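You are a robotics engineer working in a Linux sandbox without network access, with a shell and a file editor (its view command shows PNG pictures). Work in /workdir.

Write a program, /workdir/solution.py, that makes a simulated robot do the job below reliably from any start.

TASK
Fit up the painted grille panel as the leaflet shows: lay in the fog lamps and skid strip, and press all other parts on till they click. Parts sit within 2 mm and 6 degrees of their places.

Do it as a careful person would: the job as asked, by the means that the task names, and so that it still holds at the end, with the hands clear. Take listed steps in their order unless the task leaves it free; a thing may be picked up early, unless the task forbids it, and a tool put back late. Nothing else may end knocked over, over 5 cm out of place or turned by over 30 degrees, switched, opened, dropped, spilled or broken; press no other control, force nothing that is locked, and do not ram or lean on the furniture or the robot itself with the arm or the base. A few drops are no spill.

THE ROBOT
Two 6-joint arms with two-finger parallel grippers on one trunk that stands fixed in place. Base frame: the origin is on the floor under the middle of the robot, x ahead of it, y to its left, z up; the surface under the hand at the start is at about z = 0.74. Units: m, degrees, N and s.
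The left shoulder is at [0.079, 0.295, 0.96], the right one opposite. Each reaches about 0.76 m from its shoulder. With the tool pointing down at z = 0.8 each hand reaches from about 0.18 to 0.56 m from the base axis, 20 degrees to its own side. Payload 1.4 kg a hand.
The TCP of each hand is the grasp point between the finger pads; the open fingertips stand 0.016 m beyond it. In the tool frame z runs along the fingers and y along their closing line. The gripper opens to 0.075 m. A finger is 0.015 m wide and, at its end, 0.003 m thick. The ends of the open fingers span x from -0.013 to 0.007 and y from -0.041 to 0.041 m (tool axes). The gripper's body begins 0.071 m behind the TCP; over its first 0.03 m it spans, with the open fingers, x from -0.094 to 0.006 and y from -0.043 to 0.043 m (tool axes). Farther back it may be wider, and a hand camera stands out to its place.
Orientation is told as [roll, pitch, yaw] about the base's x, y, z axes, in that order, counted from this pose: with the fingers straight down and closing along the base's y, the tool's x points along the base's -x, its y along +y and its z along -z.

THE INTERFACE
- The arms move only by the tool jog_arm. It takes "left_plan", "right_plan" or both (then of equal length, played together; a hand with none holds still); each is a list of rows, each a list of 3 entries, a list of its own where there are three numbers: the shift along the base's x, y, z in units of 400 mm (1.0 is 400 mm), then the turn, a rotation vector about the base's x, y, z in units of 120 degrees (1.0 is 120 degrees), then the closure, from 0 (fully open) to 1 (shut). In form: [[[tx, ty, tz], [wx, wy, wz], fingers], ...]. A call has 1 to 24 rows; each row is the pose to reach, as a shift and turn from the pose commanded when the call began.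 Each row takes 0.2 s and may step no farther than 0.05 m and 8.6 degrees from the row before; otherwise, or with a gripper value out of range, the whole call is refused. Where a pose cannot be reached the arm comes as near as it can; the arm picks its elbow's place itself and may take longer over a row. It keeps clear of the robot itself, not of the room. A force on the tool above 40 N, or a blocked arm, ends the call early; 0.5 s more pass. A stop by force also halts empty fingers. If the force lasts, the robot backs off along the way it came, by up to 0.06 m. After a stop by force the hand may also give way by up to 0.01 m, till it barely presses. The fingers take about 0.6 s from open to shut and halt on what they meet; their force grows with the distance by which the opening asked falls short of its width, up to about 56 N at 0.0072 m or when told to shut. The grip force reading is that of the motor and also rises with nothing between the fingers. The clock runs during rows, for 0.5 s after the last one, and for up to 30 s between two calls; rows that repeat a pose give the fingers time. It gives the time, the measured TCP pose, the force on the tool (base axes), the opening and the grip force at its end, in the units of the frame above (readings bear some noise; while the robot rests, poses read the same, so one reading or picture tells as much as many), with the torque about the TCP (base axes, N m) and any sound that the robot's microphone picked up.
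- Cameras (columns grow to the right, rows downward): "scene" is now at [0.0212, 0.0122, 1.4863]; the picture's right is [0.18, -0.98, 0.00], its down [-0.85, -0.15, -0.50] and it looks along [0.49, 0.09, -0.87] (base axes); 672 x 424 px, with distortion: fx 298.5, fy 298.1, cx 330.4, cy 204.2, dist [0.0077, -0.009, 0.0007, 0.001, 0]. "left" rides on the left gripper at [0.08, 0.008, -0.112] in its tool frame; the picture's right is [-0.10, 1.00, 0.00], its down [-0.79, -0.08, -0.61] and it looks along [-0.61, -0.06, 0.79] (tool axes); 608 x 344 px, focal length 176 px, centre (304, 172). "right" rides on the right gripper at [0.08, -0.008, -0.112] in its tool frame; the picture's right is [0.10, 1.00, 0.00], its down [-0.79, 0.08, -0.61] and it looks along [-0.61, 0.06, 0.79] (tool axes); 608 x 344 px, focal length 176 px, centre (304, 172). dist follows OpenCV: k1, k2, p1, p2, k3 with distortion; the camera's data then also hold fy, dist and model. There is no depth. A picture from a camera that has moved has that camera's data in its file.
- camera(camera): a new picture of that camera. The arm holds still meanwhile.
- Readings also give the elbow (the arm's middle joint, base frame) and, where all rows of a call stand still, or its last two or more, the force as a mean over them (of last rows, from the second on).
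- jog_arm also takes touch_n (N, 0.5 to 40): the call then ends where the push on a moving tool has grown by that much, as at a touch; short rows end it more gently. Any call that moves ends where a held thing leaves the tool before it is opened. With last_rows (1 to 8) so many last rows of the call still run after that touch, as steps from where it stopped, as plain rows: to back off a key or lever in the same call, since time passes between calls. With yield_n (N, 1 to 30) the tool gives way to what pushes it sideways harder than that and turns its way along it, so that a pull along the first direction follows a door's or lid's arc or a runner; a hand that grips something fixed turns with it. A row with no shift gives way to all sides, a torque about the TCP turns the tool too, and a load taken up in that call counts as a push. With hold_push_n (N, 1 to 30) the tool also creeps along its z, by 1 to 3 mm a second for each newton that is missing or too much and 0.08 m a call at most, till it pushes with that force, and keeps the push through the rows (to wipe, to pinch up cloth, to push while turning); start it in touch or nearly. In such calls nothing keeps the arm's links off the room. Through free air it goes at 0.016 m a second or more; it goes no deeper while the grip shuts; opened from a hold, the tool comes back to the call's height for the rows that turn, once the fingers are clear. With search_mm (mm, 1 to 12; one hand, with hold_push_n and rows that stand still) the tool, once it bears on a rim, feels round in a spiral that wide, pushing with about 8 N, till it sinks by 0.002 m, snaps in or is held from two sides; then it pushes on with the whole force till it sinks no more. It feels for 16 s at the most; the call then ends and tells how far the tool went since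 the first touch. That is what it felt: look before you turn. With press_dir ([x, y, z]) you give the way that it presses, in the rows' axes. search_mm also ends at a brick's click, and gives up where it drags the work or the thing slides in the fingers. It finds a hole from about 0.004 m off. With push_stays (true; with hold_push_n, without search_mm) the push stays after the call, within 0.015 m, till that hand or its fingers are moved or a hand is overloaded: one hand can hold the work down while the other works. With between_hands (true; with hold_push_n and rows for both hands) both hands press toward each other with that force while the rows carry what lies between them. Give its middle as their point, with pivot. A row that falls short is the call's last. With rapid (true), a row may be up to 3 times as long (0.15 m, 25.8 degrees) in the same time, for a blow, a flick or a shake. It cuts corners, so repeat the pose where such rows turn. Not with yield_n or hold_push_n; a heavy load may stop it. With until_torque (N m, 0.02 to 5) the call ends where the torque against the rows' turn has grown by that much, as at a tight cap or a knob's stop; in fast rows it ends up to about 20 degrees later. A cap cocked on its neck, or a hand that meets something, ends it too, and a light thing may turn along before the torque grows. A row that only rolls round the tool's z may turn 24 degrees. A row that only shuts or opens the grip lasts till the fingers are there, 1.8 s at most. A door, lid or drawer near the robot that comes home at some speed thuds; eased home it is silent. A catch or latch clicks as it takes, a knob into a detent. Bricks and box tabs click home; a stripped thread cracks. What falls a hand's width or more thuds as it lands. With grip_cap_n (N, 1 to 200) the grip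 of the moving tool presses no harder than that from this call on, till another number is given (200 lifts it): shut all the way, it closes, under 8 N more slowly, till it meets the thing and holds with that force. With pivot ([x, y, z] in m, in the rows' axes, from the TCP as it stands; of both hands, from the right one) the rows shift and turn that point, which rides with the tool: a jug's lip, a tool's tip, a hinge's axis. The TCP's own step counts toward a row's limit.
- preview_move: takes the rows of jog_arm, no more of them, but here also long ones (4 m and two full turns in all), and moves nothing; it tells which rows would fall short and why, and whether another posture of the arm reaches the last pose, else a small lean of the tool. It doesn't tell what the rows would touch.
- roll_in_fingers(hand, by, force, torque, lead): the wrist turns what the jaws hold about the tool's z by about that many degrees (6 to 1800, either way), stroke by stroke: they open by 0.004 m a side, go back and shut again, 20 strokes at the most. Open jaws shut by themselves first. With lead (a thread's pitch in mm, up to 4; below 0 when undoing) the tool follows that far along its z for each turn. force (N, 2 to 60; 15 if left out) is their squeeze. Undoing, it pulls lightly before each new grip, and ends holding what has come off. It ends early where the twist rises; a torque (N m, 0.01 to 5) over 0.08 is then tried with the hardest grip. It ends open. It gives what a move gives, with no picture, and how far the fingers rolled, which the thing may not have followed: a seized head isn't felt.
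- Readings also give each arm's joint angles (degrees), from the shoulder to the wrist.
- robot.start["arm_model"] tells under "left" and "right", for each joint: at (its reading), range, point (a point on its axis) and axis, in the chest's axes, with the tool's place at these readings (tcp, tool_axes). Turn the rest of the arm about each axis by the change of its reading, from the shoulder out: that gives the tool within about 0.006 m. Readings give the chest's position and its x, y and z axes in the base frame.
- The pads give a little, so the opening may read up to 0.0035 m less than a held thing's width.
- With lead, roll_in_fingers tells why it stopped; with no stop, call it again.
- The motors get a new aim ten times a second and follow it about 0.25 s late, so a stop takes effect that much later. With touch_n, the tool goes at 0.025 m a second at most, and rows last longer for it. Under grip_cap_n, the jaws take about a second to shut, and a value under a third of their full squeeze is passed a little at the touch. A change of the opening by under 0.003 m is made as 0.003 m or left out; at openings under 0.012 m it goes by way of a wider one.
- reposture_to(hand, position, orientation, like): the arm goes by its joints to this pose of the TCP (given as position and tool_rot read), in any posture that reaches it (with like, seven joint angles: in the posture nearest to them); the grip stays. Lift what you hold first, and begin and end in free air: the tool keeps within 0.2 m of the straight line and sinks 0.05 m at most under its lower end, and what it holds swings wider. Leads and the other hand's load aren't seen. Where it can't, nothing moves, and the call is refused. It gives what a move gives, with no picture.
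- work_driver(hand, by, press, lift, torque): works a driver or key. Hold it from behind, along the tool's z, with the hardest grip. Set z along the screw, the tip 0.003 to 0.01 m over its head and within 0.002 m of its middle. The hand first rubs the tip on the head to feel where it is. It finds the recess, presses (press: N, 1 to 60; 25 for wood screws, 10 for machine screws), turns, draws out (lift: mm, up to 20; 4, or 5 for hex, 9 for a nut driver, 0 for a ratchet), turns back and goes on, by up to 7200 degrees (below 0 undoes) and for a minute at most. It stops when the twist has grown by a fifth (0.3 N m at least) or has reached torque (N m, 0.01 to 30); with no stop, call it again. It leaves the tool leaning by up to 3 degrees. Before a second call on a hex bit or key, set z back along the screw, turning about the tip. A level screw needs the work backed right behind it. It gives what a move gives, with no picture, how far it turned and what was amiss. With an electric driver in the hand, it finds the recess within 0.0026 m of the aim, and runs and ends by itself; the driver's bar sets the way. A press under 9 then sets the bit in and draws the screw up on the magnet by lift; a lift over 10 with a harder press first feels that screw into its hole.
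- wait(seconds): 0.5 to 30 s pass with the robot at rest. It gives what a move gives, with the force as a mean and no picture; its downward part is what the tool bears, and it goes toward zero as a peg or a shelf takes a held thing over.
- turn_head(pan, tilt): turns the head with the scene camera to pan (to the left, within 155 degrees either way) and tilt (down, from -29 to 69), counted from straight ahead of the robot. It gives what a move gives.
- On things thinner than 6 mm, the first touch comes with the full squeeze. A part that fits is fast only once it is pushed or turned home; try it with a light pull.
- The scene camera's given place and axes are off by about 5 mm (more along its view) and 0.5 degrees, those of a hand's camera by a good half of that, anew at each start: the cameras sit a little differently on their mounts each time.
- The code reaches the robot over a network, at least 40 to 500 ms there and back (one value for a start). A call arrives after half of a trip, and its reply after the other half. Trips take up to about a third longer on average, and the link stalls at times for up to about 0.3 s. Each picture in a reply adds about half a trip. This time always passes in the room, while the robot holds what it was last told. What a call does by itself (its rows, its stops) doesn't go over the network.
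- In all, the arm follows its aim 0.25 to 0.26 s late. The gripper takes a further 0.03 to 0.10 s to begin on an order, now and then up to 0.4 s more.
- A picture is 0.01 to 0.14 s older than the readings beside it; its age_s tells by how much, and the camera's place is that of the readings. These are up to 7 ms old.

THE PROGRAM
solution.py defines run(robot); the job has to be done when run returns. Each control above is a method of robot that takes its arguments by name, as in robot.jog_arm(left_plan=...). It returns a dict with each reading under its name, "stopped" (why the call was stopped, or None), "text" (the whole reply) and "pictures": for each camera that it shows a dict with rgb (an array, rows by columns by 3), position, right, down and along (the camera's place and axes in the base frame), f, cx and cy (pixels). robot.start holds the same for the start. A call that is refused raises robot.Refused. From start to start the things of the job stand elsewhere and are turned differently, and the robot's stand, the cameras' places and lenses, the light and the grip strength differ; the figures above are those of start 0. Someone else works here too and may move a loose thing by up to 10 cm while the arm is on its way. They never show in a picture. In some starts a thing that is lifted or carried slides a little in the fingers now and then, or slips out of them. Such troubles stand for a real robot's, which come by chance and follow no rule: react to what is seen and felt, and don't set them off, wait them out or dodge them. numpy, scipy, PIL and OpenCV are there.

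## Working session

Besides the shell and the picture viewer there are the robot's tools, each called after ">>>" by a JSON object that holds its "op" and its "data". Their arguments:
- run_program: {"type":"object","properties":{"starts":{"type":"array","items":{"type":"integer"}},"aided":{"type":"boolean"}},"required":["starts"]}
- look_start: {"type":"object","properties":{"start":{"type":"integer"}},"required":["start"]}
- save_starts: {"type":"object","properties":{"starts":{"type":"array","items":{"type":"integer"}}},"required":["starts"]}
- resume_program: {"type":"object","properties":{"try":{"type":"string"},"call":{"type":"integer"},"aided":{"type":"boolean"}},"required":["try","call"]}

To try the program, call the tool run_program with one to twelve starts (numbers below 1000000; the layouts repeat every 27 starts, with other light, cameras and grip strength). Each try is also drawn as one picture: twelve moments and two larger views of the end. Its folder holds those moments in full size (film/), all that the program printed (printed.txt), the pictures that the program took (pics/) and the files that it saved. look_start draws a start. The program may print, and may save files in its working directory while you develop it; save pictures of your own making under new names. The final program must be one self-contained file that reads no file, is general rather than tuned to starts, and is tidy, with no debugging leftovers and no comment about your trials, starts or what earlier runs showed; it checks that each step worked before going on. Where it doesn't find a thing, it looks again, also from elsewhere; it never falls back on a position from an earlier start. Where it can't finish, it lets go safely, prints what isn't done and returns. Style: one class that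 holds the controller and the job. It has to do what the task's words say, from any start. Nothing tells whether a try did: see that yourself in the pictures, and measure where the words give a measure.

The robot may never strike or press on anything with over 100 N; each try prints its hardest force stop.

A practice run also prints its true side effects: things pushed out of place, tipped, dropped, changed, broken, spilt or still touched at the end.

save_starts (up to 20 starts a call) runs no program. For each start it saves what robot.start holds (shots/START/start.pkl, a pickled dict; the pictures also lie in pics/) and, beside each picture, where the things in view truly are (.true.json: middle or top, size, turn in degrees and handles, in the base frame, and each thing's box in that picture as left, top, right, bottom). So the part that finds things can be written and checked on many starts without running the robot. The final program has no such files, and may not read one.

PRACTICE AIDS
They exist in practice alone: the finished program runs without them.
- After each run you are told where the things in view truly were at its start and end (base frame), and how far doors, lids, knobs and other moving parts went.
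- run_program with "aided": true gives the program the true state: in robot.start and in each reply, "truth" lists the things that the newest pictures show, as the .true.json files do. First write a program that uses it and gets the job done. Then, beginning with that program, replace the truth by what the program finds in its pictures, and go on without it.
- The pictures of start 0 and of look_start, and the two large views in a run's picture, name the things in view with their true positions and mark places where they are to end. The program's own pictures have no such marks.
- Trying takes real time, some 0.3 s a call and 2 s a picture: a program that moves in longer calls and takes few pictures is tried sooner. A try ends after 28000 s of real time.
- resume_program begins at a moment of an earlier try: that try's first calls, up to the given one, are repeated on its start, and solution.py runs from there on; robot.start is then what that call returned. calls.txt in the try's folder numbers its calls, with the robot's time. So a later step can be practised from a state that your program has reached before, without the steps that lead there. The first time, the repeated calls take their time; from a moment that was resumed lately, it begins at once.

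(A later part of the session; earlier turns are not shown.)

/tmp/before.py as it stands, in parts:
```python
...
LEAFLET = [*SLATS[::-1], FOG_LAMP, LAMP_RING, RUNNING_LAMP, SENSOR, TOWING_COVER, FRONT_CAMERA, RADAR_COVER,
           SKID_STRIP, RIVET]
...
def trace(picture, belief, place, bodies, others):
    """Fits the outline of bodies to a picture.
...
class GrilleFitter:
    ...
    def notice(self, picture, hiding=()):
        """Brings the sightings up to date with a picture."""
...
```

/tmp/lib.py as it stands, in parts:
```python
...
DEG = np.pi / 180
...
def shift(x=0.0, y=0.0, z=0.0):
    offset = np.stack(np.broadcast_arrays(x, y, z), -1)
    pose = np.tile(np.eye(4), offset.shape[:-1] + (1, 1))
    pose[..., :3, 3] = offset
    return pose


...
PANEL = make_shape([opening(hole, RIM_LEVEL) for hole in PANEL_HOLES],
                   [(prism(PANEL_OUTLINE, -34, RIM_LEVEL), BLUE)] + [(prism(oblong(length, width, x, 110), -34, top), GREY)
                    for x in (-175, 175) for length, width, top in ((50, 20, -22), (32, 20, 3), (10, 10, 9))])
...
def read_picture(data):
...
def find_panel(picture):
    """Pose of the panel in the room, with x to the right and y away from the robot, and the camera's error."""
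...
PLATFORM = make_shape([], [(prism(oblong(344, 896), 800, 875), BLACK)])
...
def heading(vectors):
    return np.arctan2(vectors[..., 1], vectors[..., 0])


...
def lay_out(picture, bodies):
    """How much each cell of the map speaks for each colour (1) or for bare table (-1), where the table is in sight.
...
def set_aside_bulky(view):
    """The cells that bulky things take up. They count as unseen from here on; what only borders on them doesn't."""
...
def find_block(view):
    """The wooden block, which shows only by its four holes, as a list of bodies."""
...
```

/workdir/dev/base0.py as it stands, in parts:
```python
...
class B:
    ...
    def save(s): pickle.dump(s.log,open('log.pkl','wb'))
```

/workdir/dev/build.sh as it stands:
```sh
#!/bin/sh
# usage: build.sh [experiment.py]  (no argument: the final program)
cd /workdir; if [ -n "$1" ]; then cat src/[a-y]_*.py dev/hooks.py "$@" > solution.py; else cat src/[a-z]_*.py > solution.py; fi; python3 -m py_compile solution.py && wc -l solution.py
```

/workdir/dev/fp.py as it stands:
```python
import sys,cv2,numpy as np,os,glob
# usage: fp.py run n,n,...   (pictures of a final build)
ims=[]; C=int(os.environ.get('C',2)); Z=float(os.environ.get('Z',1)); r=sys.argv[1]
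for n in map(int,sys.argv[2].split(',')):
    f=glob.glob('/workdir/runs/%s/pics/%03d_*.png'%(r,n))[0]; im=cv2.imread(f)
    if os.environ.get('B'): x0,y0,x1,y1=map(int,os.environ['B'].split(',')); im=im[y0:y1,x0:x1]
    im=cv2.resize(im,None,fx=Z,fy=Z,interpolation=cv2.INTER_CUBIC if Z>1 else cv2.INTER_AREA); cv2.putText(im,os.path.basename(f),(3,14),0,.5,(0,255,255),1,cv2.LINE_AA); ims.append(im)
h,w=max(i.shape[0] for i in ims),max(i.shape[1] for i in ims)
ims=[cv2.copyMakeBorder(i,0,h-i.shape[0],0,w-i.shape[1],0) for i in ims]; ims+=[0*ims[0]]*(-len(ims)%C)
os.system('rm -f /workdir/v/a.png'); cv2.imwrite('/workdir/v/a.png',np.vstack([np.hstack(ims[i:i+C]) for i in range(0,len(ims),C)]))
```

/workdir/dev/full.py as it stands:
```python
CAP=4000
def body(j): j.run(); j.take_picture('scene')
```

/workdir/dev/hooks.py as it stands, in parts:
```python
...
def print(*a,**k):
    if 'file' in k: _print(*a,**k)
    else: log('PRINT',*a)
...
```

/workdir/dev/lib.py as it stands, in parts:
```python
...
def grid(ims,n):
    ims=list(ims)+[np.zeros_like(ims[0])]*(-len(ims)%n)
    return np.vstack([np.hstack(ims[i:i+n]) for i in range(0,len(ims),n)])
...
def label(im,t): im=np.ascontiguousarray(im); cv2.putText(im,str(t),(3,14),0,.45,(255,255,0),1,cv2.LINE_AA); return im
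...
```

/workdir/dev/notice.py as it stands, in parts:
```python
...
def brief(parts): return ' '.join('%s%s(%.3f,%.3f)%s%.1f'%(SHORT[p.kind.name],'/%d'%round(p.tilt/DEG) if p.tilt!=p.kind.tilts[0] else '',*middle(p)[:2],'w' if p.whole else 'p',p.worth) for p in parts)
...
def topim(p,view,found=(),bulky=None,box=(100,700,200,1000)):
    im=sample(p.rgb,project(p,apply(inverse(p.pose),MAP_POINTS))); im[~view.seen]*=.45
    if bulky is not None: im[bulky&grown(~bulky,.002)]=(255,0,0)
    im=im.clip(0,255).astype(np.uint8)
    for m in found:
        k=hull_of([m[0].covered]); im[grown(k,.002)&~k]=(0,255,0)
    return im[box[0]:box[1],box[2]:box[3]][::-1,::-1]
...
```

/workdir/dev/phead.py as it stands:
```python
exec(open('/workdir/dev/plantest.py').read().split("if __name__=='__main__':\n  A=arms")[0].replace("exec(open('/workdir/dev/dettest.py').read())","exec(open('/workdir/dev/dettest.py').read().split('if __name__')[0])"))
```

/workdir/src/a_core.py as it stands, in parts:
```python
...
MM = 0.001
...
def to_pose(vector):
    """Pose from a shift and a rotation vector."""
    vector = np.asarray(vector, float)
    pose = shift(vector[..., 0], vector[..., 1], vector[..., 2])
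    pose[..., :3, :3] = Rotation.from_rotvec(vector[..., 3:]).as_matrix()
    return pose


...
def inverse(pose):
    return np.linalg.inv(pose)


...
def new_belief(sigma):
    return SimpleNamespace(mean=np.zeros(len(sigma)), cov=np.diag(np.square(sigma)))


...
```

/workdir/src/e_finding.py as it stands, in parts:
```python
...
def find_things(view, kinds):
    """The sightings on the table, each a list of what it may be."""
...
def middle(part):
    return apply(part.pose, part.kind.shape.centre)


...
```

View /workdir/v/b.png

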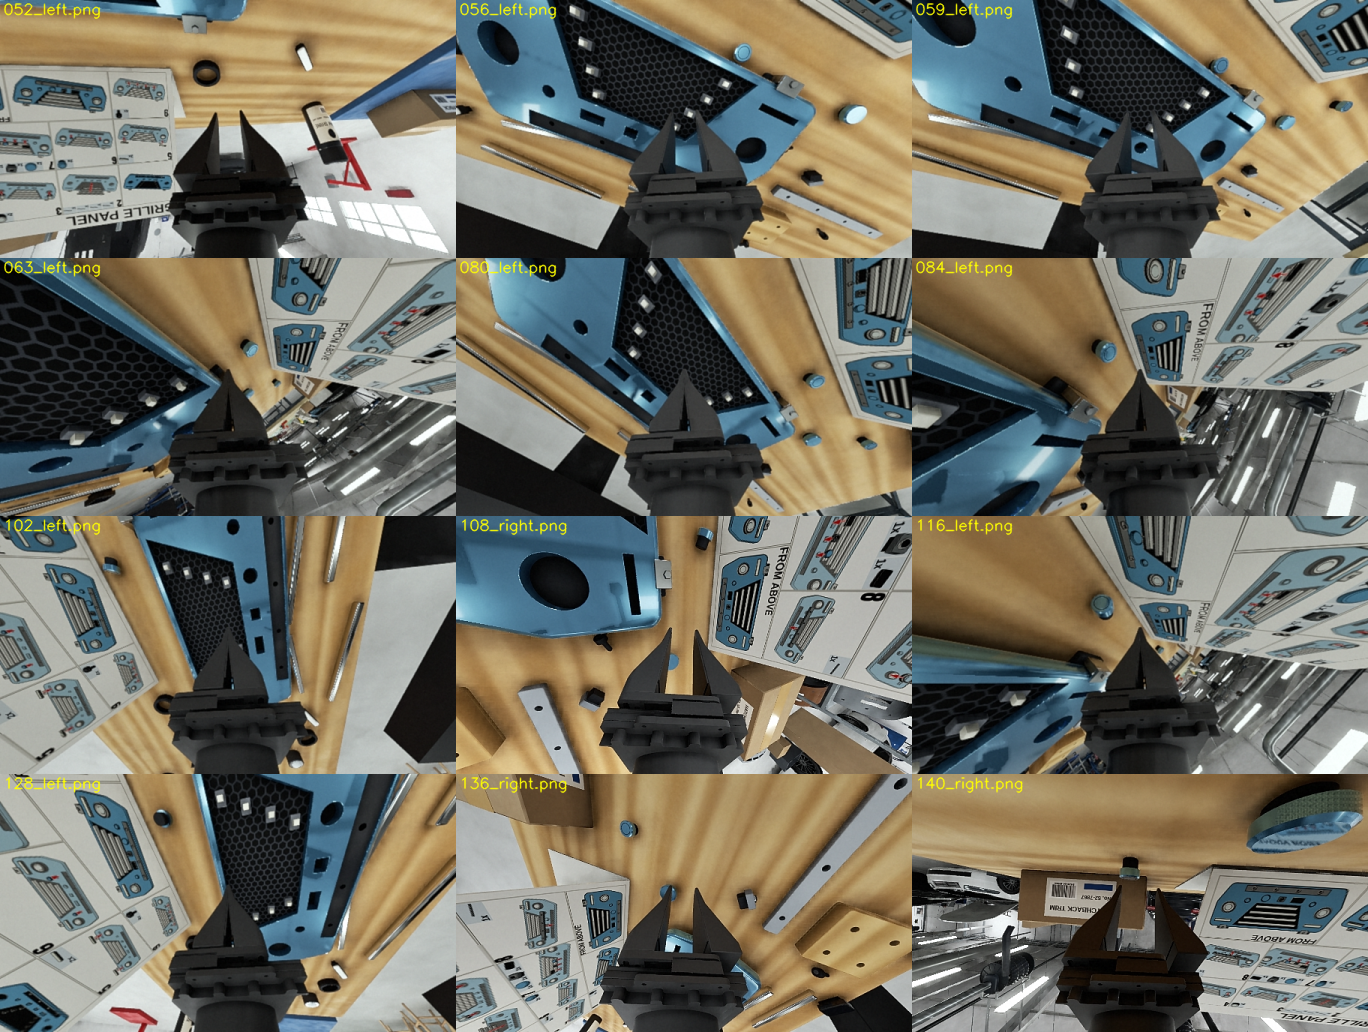

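View /workdir/v/a.png

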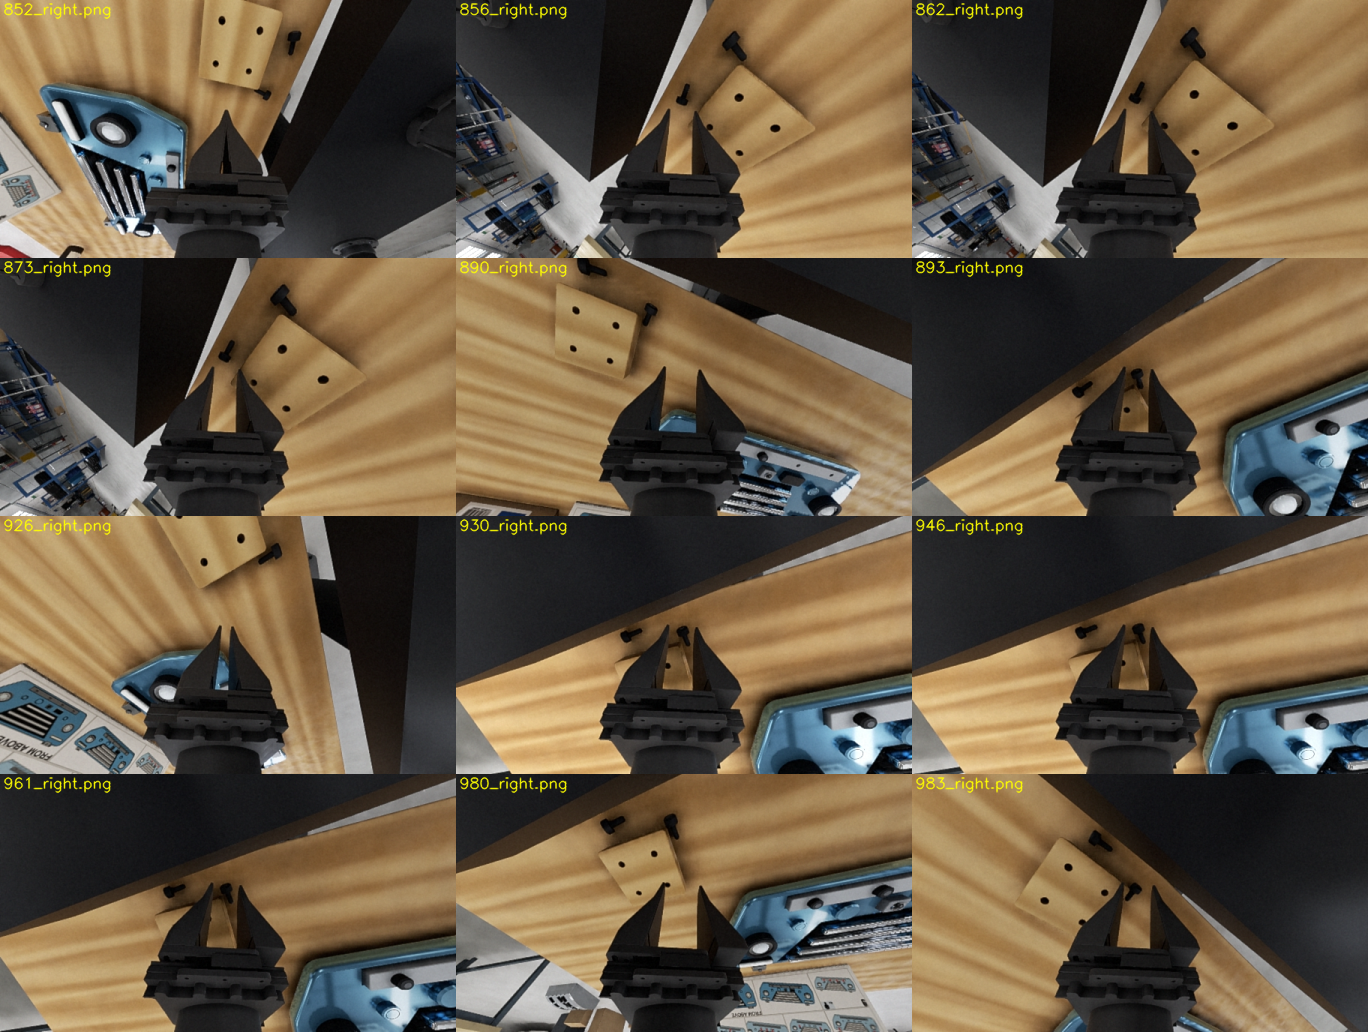

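```bash
cd /workdir && C=3 Z=0.7 python3 dev/fp.py 044_start3013 008,1009,1030,1047,1100,1104,1117,1130,1144,1147,1291,1332 2>&1 | tail -1; sed -n 60,90p dev/lib.py; cat dev/state.py; cat dev/notice.py
```

```text
    mount=inverse(toolread(r,h))@read_picture(r['pictures'][h]).pose
    T=read_picture(dict(R.pics[n]['data'],rgb=np.zeros((2,2,3)))).pose@inverse(mount)
    return h,T,backward(inverse(SHOULDER[h])@T)
exec(open('/workdir/dev/phead.py').read())
KN={k.name:k for k in LEAFLET}
def recpic(run,R,n):
    r=next(r for r in R if r['what']=='pic' and r['n']==n)
    return read_picture(dict(r['data'],rgb=cv2.imread(f'/workdir/runs/{run}/i{n:03d}.jpg')[...,::-1]))
def state(run,n):
    """planner state at notice n of a run"""
    R=pickle.load(open(f'/workdir/runs/{run}/rec.pkl','rb')); N=[r for r in R if r['what']=='notice']
    pic=recpic(run,R,N[0]['n']); pic.pose=N[0]['pose']; v=lay_out(pic,[(PANEL,N[0]['panel']),(PLATFORM,shift())]); bulky=set_aside_bulky(v)
    r=[r for r in N if r['n']<=n][-1]; parts=[SimpleNamespace(kind=KN[k],pose=p,fitted=f,tilt=t,fallen=t in KN[k].falls) for k,p,f,t in r['parts']]
    s=SimpleNamespace(R=R,panel=r['panel'],parts=parts,blocks=find_block(v),ground=np.float32((TABLE_Z+.25)*bulky),table=~grown(~v.table,.02),arms=arms())
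    s.room=lambda q=None:make_room([(PANEL,s.panel)]+s.blocks+bodies_of(without(parts,[q])),s.ground,s.table,[])
    s.near=lambda x,y:min([p for p in parts if not p.fitted],key=lambda p:norm(p.pose[:2,3]-[x,y]))
    return s
def rpy(T): return Rotation.from_matrix((T@FINGERS_DOWN)[:3,:3]).as_euler('xyz',degrees=True).round().astype(int)
def tell(pl): print('cost %.0f'%pl.cost,pl.arm.name,rpy(pl.part.pose@pl.approach),'->',rpy(pl.end@pl.grip),'w%.0f'%(pl.width/MM),'seat' if pl.seat is not None else pl.end[:2,3])
exec(open('/workdir/dev/lib.py').read())
SHORT={k.name:n for k,n in zip(LEAFLET,['s4','s3','s2','s1','fog','ring','run','sens','tow','cam','radar','strip','rivet'])}
def brief(parts): return ' '.join('%s%s(%.3f,%.3f)%s%.1f'%(SHORT[p.kind.name],'/%d'%round(p.tilt/DEG) if p.tilt!=p.kind.tilts[0] else '',*middle(p)[:2],'w' if p.whole else 'p',p.worth) for p in parts)
def replay(R,n):
    e=next(r for r in R.R if r['what']=='notice' and r['n']==n); p=R.pic(n); p.pose=e['pose']
    fitted=[SimpleNamespace(kind=KINDS[k],pose=T) for k,T,f,t in e['parts'] if f]
    view=lay_out(p,[(PANEL,e['panel']),*bodies_of(fitted),(PLATFORM,shift()),*bod(e['hiding'])])
    kinds=[k for k in LEAFLET for _ in range(len(k.seats)-len(of_kind(fitted,k)))]
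    return e,p,view,kinds
def topim(p,view,found=(),bulky=None,box=(100,700,200,1000)):
    im=sample(p.rgb,project(p,apply(inverse(p.pose),MAP_POINTS))); im[~view.seen]*=.45
    if bulky is not None: im[bulky&grown(~bulky,.002)]=(255,0,0)
    im=im.clip(0,255).astype(np.uint8)
    for m in found:
        k=hull_of([m[0].covered]); im[grown(k,.002)&~k]=(0,255,0)
    return im[box[0]:box[1],box[2]:box[3]][::-1,::-1]
if __name__=='__main__':
    ims=[]
    for a in sys.argv[1:]:
        r,ns=a.split(':'); R=Rec(r)
        for n in map(int,ns.split(',')):
            e,p,view,kinds=replay(R,n); bulky=set_aside_bulky(view); found=find_things(view,[k for k in LEAFLET if any(k is x for x in kinds)])
            print(r,n,brief([m[0] for m in found])); ims.append(label(topim(p,view,found,bulky),'%s #%d'%(r[9:],n)))
    z=float(os.environ.get('Z',.8)); save('a',cv2.resize(grid(ims,int(os.environ.get('C',2))),None,fx=z,fy=z,interpolation=cv2.INTER_AREA))
```

View /workdir/v/a.png

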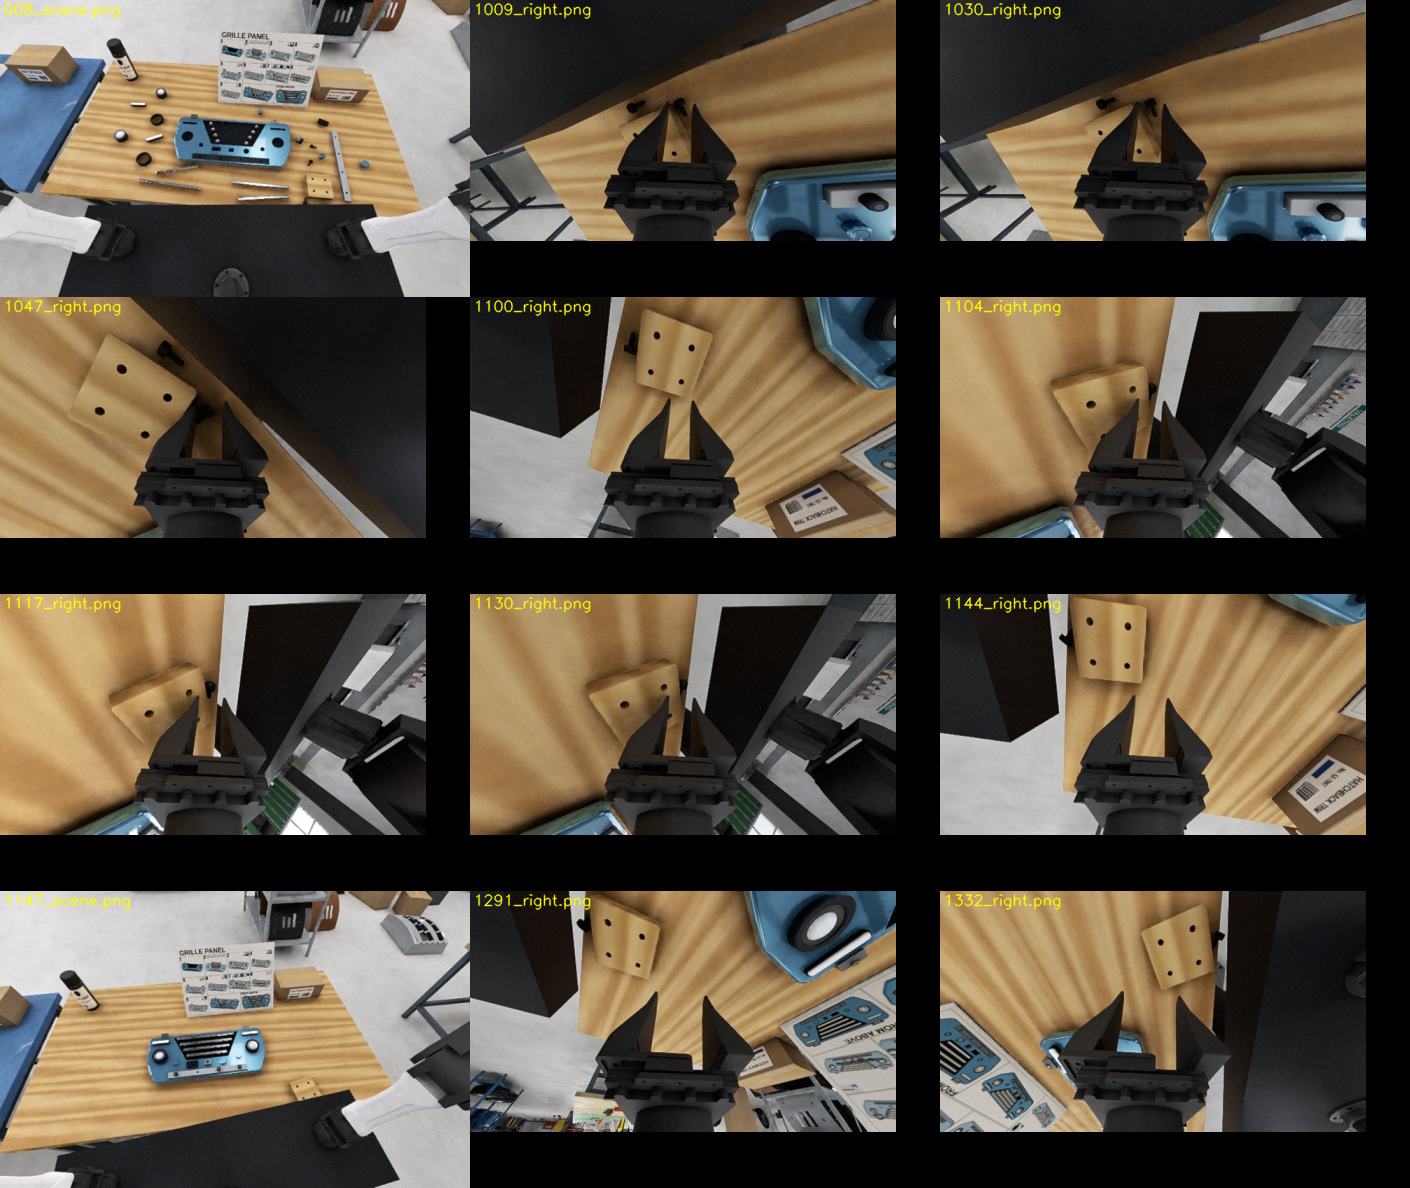

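```bash
cd /workdir && cat dev/phead.py | head -30; cat > dev/fin.py <<'EOF'
exec(open('/workdir/dev/lib.py').read())
def finpic(run,n):
    f=glob.glob('/workdir/runs/%s/pics/%03d_*.png'%(run,n))[0]
    return read_picture(dict(json.load(open(f[:-3]+'json')),rgb=cv2.imread(f)[...,::-1]))
def headview(run,n):
    p=finpic(run,n); panel,he=find_panel(p); p.pose=p.pose@he
    v=lay_out(p,[(PANEL,panel),(PLATFORM,shift())]); v.bulky=set_aside_bulky(v); return p,panel,v
EOF
cat > /tmp/t.py <<'EOF'
exec(open('/workdir/dev/fin.py').read())
for n in (8,1147,1184):
    try:
        p,panel,v=headview('044_start3013',n); b=find_block(v); print(n,[(x[1][:2,3]*1e3,heading(x[1][:,0])/DEG) for x in b])
    except Exception as e: print(n,e)
EOF
python3 /tmp/t.py; dev/build.sh dev/full.py
```

```text
exec(open('/workdir/dev/plantest.py').read().split("if __name__=='__main__':\n  A=arms")[0].replace("exec(open('/workdir/dev/dettest.py').read())","exec(open('/workdir/dev/dettest.py').read().split('if __name__')[0])"))
8 [(array([ 261.24, -324.59]), np.float64(87.0))]
1147 the panel isn't in sight
1184 the panel isn't in sight
1894 solution.py
```

>>> {"op": "run_program", "data": {"starts": [3013,3018,3021], "aided": true}}

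```text
start 3013: the program ran to its end; ended at 2722 s after 1085 calls; force stops 0; side effects: grille rivet2 on the floor; picture: runs/045_start3013/film.png
truly, at the start (base frame, m): fog lamp middle [0.472, 0.463, 0.758], turned 18.0 degrees; fog lamp middle [0.714, 0.333, 0.758], turned -36.0 degrees; skid strip middle [0.348, -0.435, 0.746], turned -5.0 degrees; longest chrome slat middle [0.263, 0.232, 0.747], turned -99.0 degrees; long chrome slat middle [0.26, -0.111, 0.747], turned 84.0 degrees; short chrome slat middle [0.21, -0.119, 0.747], turned -88.0 degrees; shortest chrome slat middle [0.323, 0.208, 0.747], turned -79.0 degrees; lamp ring middle [0.564, 0.329, 0.749], turned -18.0 degrees; lamp ring middle [0.368, 0.348, 0.749], turned -88.0 degrees; running lamp middle [0.649, 0.431, 0.749], turned -93.0 degrees; running lamp middle [0.465, 0.321, 0.749], turned 111.0 degrees; parking sensor middle [0.603, -0.139, 0.75], turned -3.0 degrees; parking sensor middle [0.376, -0.368, 0.75], turned -77.0 degrees; radar cover middle [0.544, -0.411, 0.748], turned -120.0 degrees; front camera middle [0.453, -0.291, 0.751], turned 139.0 degrees; towing eye cover middle [0.342, -0.531, 0.748], turned 23.0 degrees
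truly, at the end (base frame, m): fog lamp middle [0.461, 0.179, 0.776], turned 16.0 degrees; fog lamp middle [0.429, -0.192, 0.776], turned -102.0 degrees; skid strip middle [0.357, 0.001, 0.777], turned 85.0 degrees; longest chrome slat middle [0.517, -0.013, 0.779], turned -95.0 degrees; long chrome slat middle [0.489, -0.011, 0.779], turned 85.0 degrees; short chrome slat middle [0.461, -0.008, 0.779], turned 85.0 degrees; shortest chrome slat middle [0.433, -0.006, 0.779], turned -95.0 degrees; lamp ring middle [0.461, 0.178, 0.783], turned 148.0 degrees; lamp ring middle [0.429, -0.192, 0.783], turned -65.0 degrees; running lamp middle [0.494, -0.2, 0.776], turned -95.0 degrees; running lamp middle [0.527, 0.175, 0.776], turned 85.0 degrees; parking sensor middle [0.42, 0.12, 0.772], turned 54.0 degrees; parking sensor middle [0.398, -0.127, 0.772], turned -63.0 degrees; radar cover middle [0.4, 0.057, 0.775], turned -95.0 degrees; front camera middle [0.395, -0.003, 0.775], turned 85.0 degrees; towing eye cover middle [0.39, -0.062, 0.775], turned 39.0 degrees

start 3018: the program ran to its end; ended at 2089 s after 943 calls; force stops 0; side effects: none; picture: runs/045_start3018/film.png
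truly, at the start (base frame, m): fog lamp middle [0.523, 0.491, 0.758], turned -163.0 degrees; fog lamp middle [0.586, 0.306, 0.758], turned 121.0 degrees; skid strip middle [0.503, -0.423, 0.746], turned -170.0 degrees; longest chrome slat middle [0.265, 0.175, 0.747], turned -82.0 degrees; long chrome slat middle [0.36, -0.095, 0.747], turned -90.0 degrees; short chrome slat middle [0.231, 0.102, 0.747], turned -88.0 degrees; shortest chrome slat middle [0.326, 0.114, 0.747], turned -84.0 degrees; lamp ring middle [0.607, 0.404, 0.749], turned -91.0 degrees; lamp ring middle [0.364, 0.496, 0.749], turned 35.0 degrees; running lamp middle [0.264, 0.343, 0.749], turned -143.0 degrees; running lamp middle [0.423, 0.397, 0.749], turned -95.0 degrees; parking sensor middle [0.596, 0.145, 0.75], turned 77.0 degrees; parking sensor middle [0.689, -0.169, 0.75], turned 36.0 degrees; radar cover middle [0.311, -0.207, 0.748], turned 77.0 degrees; front camera middle [0.633, -0.008, 0.751], turned -158.0 degrees; towing eye cover middle [0.612, -0.065, 0.748], turned 42.0 degrees
truly, at the end (base frame, m): fog lamp middle [0.448, 0.245, 0.776], turned 95.0 degrees; fog lamp middle [0.49, -0.125, 0.776], turned 143.0 degrees; skid strip middle [0.382, 0.05, 0.777], turned -84.0 degrees; longest chrome slat middle [0.54, 0.068, 0.779], turned -84.0 degrees; long chrome slat middle [0.513, 0.065, 0.779], turned -84.0 degrees; short chrome slat middle [0.485, 0.062, 0.779], turned -84.0 degrees; shortest chrome slat middle [0.457, 0.058, 0.779], turned -83.0 degrees; lamp ring middle [0.49, -0.125, 0.783], turned -97.0 degrees; lamp ring middle [0.448, 0.245, 0.783], turned -68.0 degrees; running lamp middle [0.556, -0.12, 0.776], turned -84.0 degrees; running lamp middle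 [0.513, 0.254, 0.776], turned 96.0 degrees; parking sensor middle [0.419, 0.179, 0.772], turned 131.0 degrees; parking sensor middle [0.447, -0.067, 0.772], turned 56.0 degrees; radar cover middle [0.413, 0.114, 0.775], turned 97.0 degrees; front camera middle [0.419, 0.054, 0.775], turned 96.0 degrees; towing eye cover middle [0.426, -0.005, 0.775], turned 51.0 degrees

start 3021: the program ran to its end; ended at 2029 s after 1013 calls; force stops 0; side effects: none; picture: runs/045_start3021/film.png
truly, at the start (base frame, m): fog lamp middle [0.454, 0.4, 0.758], turned 30.0 degrees; fog lamp middle [0.335, 0.614, 0.758], turned -147.0 degrees; skid strip middle [0.486, -0.322, 0.746], turned -86.0 degrees; longest chrome slat middle [0.263, 0.254, 0.747], turned -91.0 degrees; long chrome slat middle [0.384, 0.057, 0.747], turned -92.0 degrees; short chrome slat middle [0.324, 0.001, 0.747], turned -90.0 degrees; shortest chrome slat middle [0.363, 0.262, 0.747], turned -74.0 degrees; lamp ring middle [0.305, 0.52, 0.749], turned -142.0 degrees; lamp ring middle [0.689, 0.35, 0.749], turned 8.0 degrees; running lamp middle [0.311, 0.427, 0.749], turned -51.0 degrees; running lamp middle [0.62, 0.539, 0.749], turned -123.0 degrees; parking sensor middle [0.633, 0.049, 0.75], turned -141.0 degrees; parking sensor middle [0.744, -0.225, 0.75], turned -9.0 degrees; radar cover middle [0.283, -0.09, 0.748], turned 79.0 degrees; front camera middle [0.535, -0.204, 0.751], turned -46.0 degrees; towing eye cover middle [0.654, -0.154, 0.748], turned -86.0 degrees
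truly, at the end (base frame, m): fog lamp middle [0.483, 0.323, 0.776], turned -5.0 degrees; fog lamp middle [0.527, -0.047, 0.776], turned 132.0 degrees; skid strip middle [0.418, 0.128, 0.777], turned 97.0 degrees; longest chrome slat middle [0.577, 0.146, 0.779], turned -83.0 degrees; long chrome slat middle [0.549, 0.143, 0.779], turned 97.0 degrees; short chrome slat middle [0.521, 0.14, 0.779], turned -83.0 degrees; shortest chrome slat middle [0.493, 0.136, 0.779], turned -83.0 degrees; lamp ring middle [0.483, 0.323, 0.783], turned -131.0 degrees; lamp ring middle [0.527, -0.047, 0.783], turned -19.0 degrees; running lamp middle [0.549, 0.332, 0.776], turned -83.0 degrees; running lamp middle [0.593, -0.041, 0.776], turned -83.0 degrees; parking sensor middle [0.455, 0.257, 0.772], turned -102.0 degrees; parking sensor middle [0.484, 0.01, 0.772], turned 3.0 degrees; radar cover middle [0.448, 0.192, 0.775], turned -83.0 degrees; front camera middle [0.455, 0.132, 0.775], turned 97.0 degrees; towing eye cover middle [0.462, 0.072, 0.775], turned -49.0 degrees
```

```bash
cd /workdir && cp old/solution_043.py solution.py; grep -n "inserted strip" runs/045_start3013/log.txt; awk '/inserted strip/{f=1} f' runs/045_start3013/log.txt | grep -v " fit \|  truth\|  parts" | cut -c1-170 | sed -n 18,75p; echo; grep -v " fit \|  truth\|  parts" runs/045_start3021/log.txt | cut -c1-200 | sed -n 1,32p
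```

```text
549: 709 1648.4  inserted strip
 752 1746.8 PLAN rivet right cost 19 at [ 346.  -305.6] [  0  35 -36] -> [  0 -40  55] w16 seat #186 
 756 1757.5   sight #187 [-14.7   0.2  22.9  -0.4   0.1   0.6] 
 758 1762.5   felt 1.4 True
 759 1762.5   sight #188 [ 1.2  0.  -0.6  0.  -0.4  0.2] 
 763 1769.3  picked #189 gap 14.4 grip [ 1.2  0.   0.   0.  -0.8 -0. ] 
 766 1779.2   #190 at [-1.7 -1.2 34.6 -0.   0.1 -0.5] Fz 1 
 768 1781.7   #191 at [-3.8 -0.9 21.2 -0.2  0.6 -0. ] Fz -1 
 772 1791.9   #192 at [ 0.3  0.3 10.5  0.1  0.4  0. ] Fz 1 
 774 1794.6   #193 at [ 1.9  0.1  3.3  0.1  0.2 -0.1] Fz 3 
 774 1794.6  inserted rivet
 783 1814.8     jog_arm {} F [1.6, 0.0, 19.4] w 0.0  heard: snap
 784 1817.5   press rivet right L18/0 [11, 19, 4] ok
 788 1832.9   notice #195 rivet(0.21,-0.27)w0.6 rivet(0.18,-0.34)w0.6 | extra 
 788 1832.9 PLAN rivet right cost 181 at [ 221.4 -272.5] [ -5  22 -40] -> [ -5  22 -97] w21 STOP [ 392.8 -328.6] #195 
 791 1842.7   sight #196 [-8.8 -1.5 21.6  0.4 -0.3 -0.8] 
 805 1866.3 PRINT Trouble: the fingers missed the push rivet.
 809 1877.5   notice #197 rivet(0.21,-0.27)w0.8 | extra 
 809 1877.5 PLAN rivet right cost 228 at [ 228.  -267.4] [ 1 22 28] -> [  1  22 -72] w21 STOP [ 266.5 -218.3] #197 
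 812 1886.9   sight #198 [-10.7  -0.2  23.2  -0.   -0.5  -0.1] 
 818 1898.1   felt 0.1 True
 819 1898.1   sight #199 [ 1.1  1.6 -8.8 -0.6 -0.7  1.7] 
 823 1905.6  picked #199 gap 15.5 grip [-1.   0.  -4.3 -0.7  0.  -0.3] 
 825 1911.3   #200 at [ 1.8 19.3  3.8  0.4 -0.6  0. ] Fz 0 
 834 1939.4   notice #201 rivet(0.27,-0.20)w1.5 | extra 
 834 1939.4 PLAN rivet left cost 14 at [ 265.2 -216. ] [  0 -39 -91] -> [   0   36 -140] w16 seat #201 
 837 1948.4   sight #202 [17.7 -1.6 23.2  2.2 -0.1  2.4] 
 839 1953.6   felt 0.4 True
 840 1953.6   sight #203 [-0.1  0.  -2.3  0.6  0.3  0.6] 
 845 1961.9  picked #204 gap 14.4 grip [-0.4 -0.   0.7 -0.  -0.2 -0. ] 
 848 1969.5   #205 at [-0.6 -0.5 34.4 -0.4 -0.7 -0. ] Fz 0 
 850 1972.1   #206 at [-0.8 -0.5 25.1 -0.  -0.3  0.2] Fz -0 
 854 1982.3   #207 at [ 0.4 -0.9  6.8 -0.1 -1.1  0.2] Fz -0 
 856 1984.8   #208 at [-0.4 -0.4  3.7  0.1 -0.7  0.1] Fz 2 
 856 1984.8  inserted rivet
 866 2009.4     jog_arm {} F [2.3, 0.1, 18.2] w 0.0  heard: snap
 867 2011.3   press rivet left L0/0 [10, 18, 1] ok
 872 2029.3   notice #210 rivet(0.18,-0.34)w0.4 | extra 
 872 2029.3 PLAN rivet right cost 308 at [ 179.6 -326.4] [-22  18 -70] -> [  -6   17 -113] w18 STOP [ 371.2 -322.2] #210 
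 875 2038.0   sight #211 [-13.1  -4.8  33.   -2.7   2.5   6.8] 
 877 2043.1   felt 15.6 False
 879 2045.0   sight #212 [-7.6 -3.4 27.4 -0.5  0.5  1.3] 
 890 2065.0   felt 17.2 False
 892 2066.8   sight #213 [-10.1  -0.7  26.7  -0.4  -0.3   0.8] 
 905 2092.5   felt 18.4 False
 906 2094.2 PRINT Trouble: the fingers don't get round the push rivet.
 910 2104.5   notice #214 rivet(0.18,-0.34)w0.5 | extra 
 910 2104.5 PLAN rivet right cost 443 at [ 180.8 -325.5] [-35 -12 -83] -> [ -5 -14  98] w20 STOP [294.8 -95.7] #214 
 913 2114.1   sight #215 [ 6.5 -0.1 33.5 -1.7 -3.6 -4.9] 
 923 2132.5     jog_arm {} F [1.9, 0.8, 9.2] w 0.0248  heard: thud
 923 2132.5   felt 10.4 False
 925 2134.6   sight #216 [10.8 -3.  33.6  0.2  0.3  0. ] 
 925 2134.6 PRINT Trouble: the push rivet isn't where it was seen.
 930 2149.8   notice #217  | extra 
 934 2160.2   notice #218  | extra rivet(0.73,-0.41)p-0.3
 934 2160.2 SURVEY #218 {'rivet': -1} extra 2 block 1
 934 2160.2 LOOKROUND push rivet
 937 2173.0   notice #219  | extra 
 941 2190.1   notice #220  | extra 

   6   17.3   notice #1 sens(0.74,-0.22)w1.3 ring(0.68,0.35)w1.3 tow(0.65,-0.15)w1.0 sens(0.63,0.05)p0.4 run(0.61,0.54)w1.1 rivet(0.56,-0.11)p0.9 cam(0.53,-0.20)w1.1 strip(0.49,-0.32)w1.1 rivet(0.43,-
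   6   17.3 SURVEY #1 {} extra 0 block 1
  39  105.2   notice #14 ring(0.68,0.36)w1.3 run(0.61,0.54)w1.1 | extra 
  42  114.0   notice #15 tow(0.65,-0.15)w1.1 sens(0.63,0.05)p1.0 | extra 
  47  136.0   notice #16 rivet(0.55,-0.11)p1.0 radar(0.48,-0.19)p0.9 rivet(0.35,-0.14)w1.4 | extra 
  47  136.0 PLAN rivet right cost 147 at [ 562.2 -125.5] [  3   4 -72] -> [  3   4 -50] w19 STOP [334.1 146.3] #16 
  51  150.8   sight #17 [-11.7   1.7  35.8  -0.5  -0.5   3.9] 
  54  156.5   felt 0.1 True
  55  156.5   sight #18 [ 5.2  0.3 -3.   0.1 -0.  -0.3] 
  59  162.1  picked #18 gap 15.5 grip [ 0.  -0.  -3.5 -1.1 -0.  -0.1] 
  62  169.2   #19 at [ 3.6 19.3  2.1  0.4 -0.7  0.3] Fz 0 
  71  193.6   notice #20 fog(0.45,0.40)p0.8 s3(0.38,0.05)p0.6 rivet(0.33,0.16)w1.3 run(0.30,0.43)w1.1 ring(0.30,0.52)w1.4 s4(0.26,0.25)w1.0 | extra 
  71  193.6 PLAN s4 left cost 7 at [258. 255.] [ 0 20 89] -> [ 0 20 97] w12 seat #20 true-ref [ 5. -1.  0.] yaw -91 tilt 0
  74  204.5   sight #21 [-6.1 -3.4 16.5  0.6 -0.1  0.4] true-ref [ 3.8 -1.3  0. ] yaw -91 tilt 0
  76  208.1   felt -0.1 True
  77  208.1   sight #22 [ 1.8 -3.4 -6.1  0.3 -1.   0.5] true-ref [ 3.3 -1.9  0. ] yaw -91 tilt 0
  81  212.8  picked #23 gap 11.2 grip [ 1.  -0.4  1.5  0.  -0.3 -0.3] true-ref [ 4.1 -1.3 -0.2] yaw -91 tilt 0
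  84  220.2   #24 at [ 1.9 -0.4 21.7 -0.1 -0.4 -0.1] Fz 0 true-ref [ 3.9 -1.9 23. ] yaw -83 tilt 0
  86  221.5   #25 at [ 1.2  1.3  9.9  0.3 -0.3 -0.1] Fz -0 true-ref [ 1.9 -2.9 11. ] yaw -83 tilt 0
  90  229.9   #26 at [ 0.8  0.3  0.1  0.3 -0.3  0.2] Fz 4 true-ref [ 2.9 -2.9  1. ] yaw -83 tilt 0
  92  231.3   #27 at [ 0.7  0.2  0.3  0.3 -0.3  0.2] Fz 1 true-ref [ 2.9 -2.9  1. ] yaw -83 tilt 0
  92  231.3  inserted s4
 104  252.3     jog_arm {} F [-0.9, 0.2, 17.7] w 0.0  heard: snap
 105  254.7   press s4 left L21/-0 [11, 18, 5] ok
 111  274.1   notice #29 rivet(0.35,-0.14)w1.4 s2(0.32,-0.00)w1.3 rivet(0.33,0.15)w1.3 s3(0.38,0.05)p0.5 s1(0.36,0.26)p0.7 | extra 
 111  274.1 PLAN s3 right cost 37 at [382.5  52.5] [ 0  0 88] -> [ 0  0 90] w12 STOP [277.5  81.1] #29 true-ref [1.5 4.5 0. ] yaw -92 tilt 0
 114  283.3   sight #30 [-0.9  0.8 37.4  0.  -0.3  0.1] true-ref [2.9 4.5 0. ] yaw -92 tilt 0
 116  287.5   felt -0.2 True
 117  287.5   sight #31 [-5.7  0.9 -6.5  0.1 -0.2 -0.3] true-ref [ 2.9 -1.8  0. ] yaw -92 tilt 0
 122  294.4  picked #31 gap 11.2 grip [ 1.3  0.  -3.8 -0.2 -0.1 -0. ] true-ref [ 3.7 -1.8 -0. ] yaw -92 tilt 0
 124  298.5   #32 at [-1.6 -1.8 19.3  0.2  0.2 -0.4] Fz 1 true-ref [ 4.5 -2.1 19. ] yaw -91 tilt 0
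 133  324.7   notice #33 s2(0.35,0.04)p1.0 rivet(0.35,-0.14)w1.0 rivet(0.33,0.15)w1.3 s3(0.28,0.08)w1.0 | extra 
```

```bash
cd /workdir && cat >> dev/fin.py <<'EOF'
exec(open('/workdir/dev/notice.py').read().split("if __name__")[0].split('\n',1)[1])
def handpic(run,n,panel):
    p=finpic(run,n); best=None
    for s in (1,2,3):
        f=trace(p,new_belief(np.array([8*MM]*3+[1.5*DEG]*3)*s),lambda st:inverse(p.pose@to_pose(st)),[(PANEL,panel)],[])
        if best is None or f.share*f.length>best.share*best.length: best=f
    p.pose=p.pose@to_pose(best.mean); p.share=best.share; return p
EOF
cat > /tmp/t.py <<'EOF'
exec(open('/workdir/dev/fin.py').read())
run='044_start3021'
p0=finpic(run,8); panel,he=find_panel(p0); ims=[]; box=(330,560,520,780)
for n in (8,132,781):
    p=finpic(run,n); p.pose=p.pose@he
    v=lay_out(p,[(PANEL,panel),(PLATFORM,shift())]); b=set_aside_bulky(v); f=find_things(v,LEAFLET)
    print(n,brief([m[0] for m in f if middle(m[0])[0]>.6])); ims.append(label(topim(p,v,f,b,box),n))
for n in (102,128,783,786,789,791):
    p=handpic(run,n,panel)
    v=lay_out(p,[(PANEL,panel),(PLATFORM,shift())]); b=set_aside_bulky(v); f=find_things(v,LEAFLET)
    print(n,'%.2f'%p.share,brief([m[0] for m in f if middle(m[0])[0]>.6])); ims.append(label(topim(p,v,f,b,box),n))
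save('a',cv2.resize(grid(ims,3),None,fx=1.6,fy=1.6))
EOF
python3 /tmp/t.py
```

```text
8 sens(0.744,-0.222)w1.3 ring(0.681,0.353)w1.3 tow(0.649,-0.151)w1.1 sens(0.628,0.050)p0.5 run(0.612,0.540)w1.2
132 sens(0.746,-0.222)w1.3 rivet(0.680,0.069)w0.9 ring(0.682,0.353)w1.3 tow(0.651,-0.150)w1.1 run(0.614,0.542)w1.2
781 rivet(0.680,0.067)w0.8 tow(0.649,-0.151)w1.0
102 0.82 strip(0.714,0.138)p0.8 strip(0.750,0.159)p-0.0 cam(0.767,0.318)p0.2 sens/77(0.683,0.036)w0.6
128 0.88 rivet(0.672,0.068)w0.8 strip(0.714,0.133)p0.9 s1(0.725,0.224)p0.1 ring(0.635,0.315)p0.1 radar(0.683,0.340)p0.5 radar(0.611,0.263)p0.3 rivet(0.605,0.240)p0.4 radar(0.608,0.350)p0.1
783 0.77 
786 0.60 
789 0.00 
791 0.80 radar(0.690,0.262)p0.7 radar(0.663,0.594)p0.7
```

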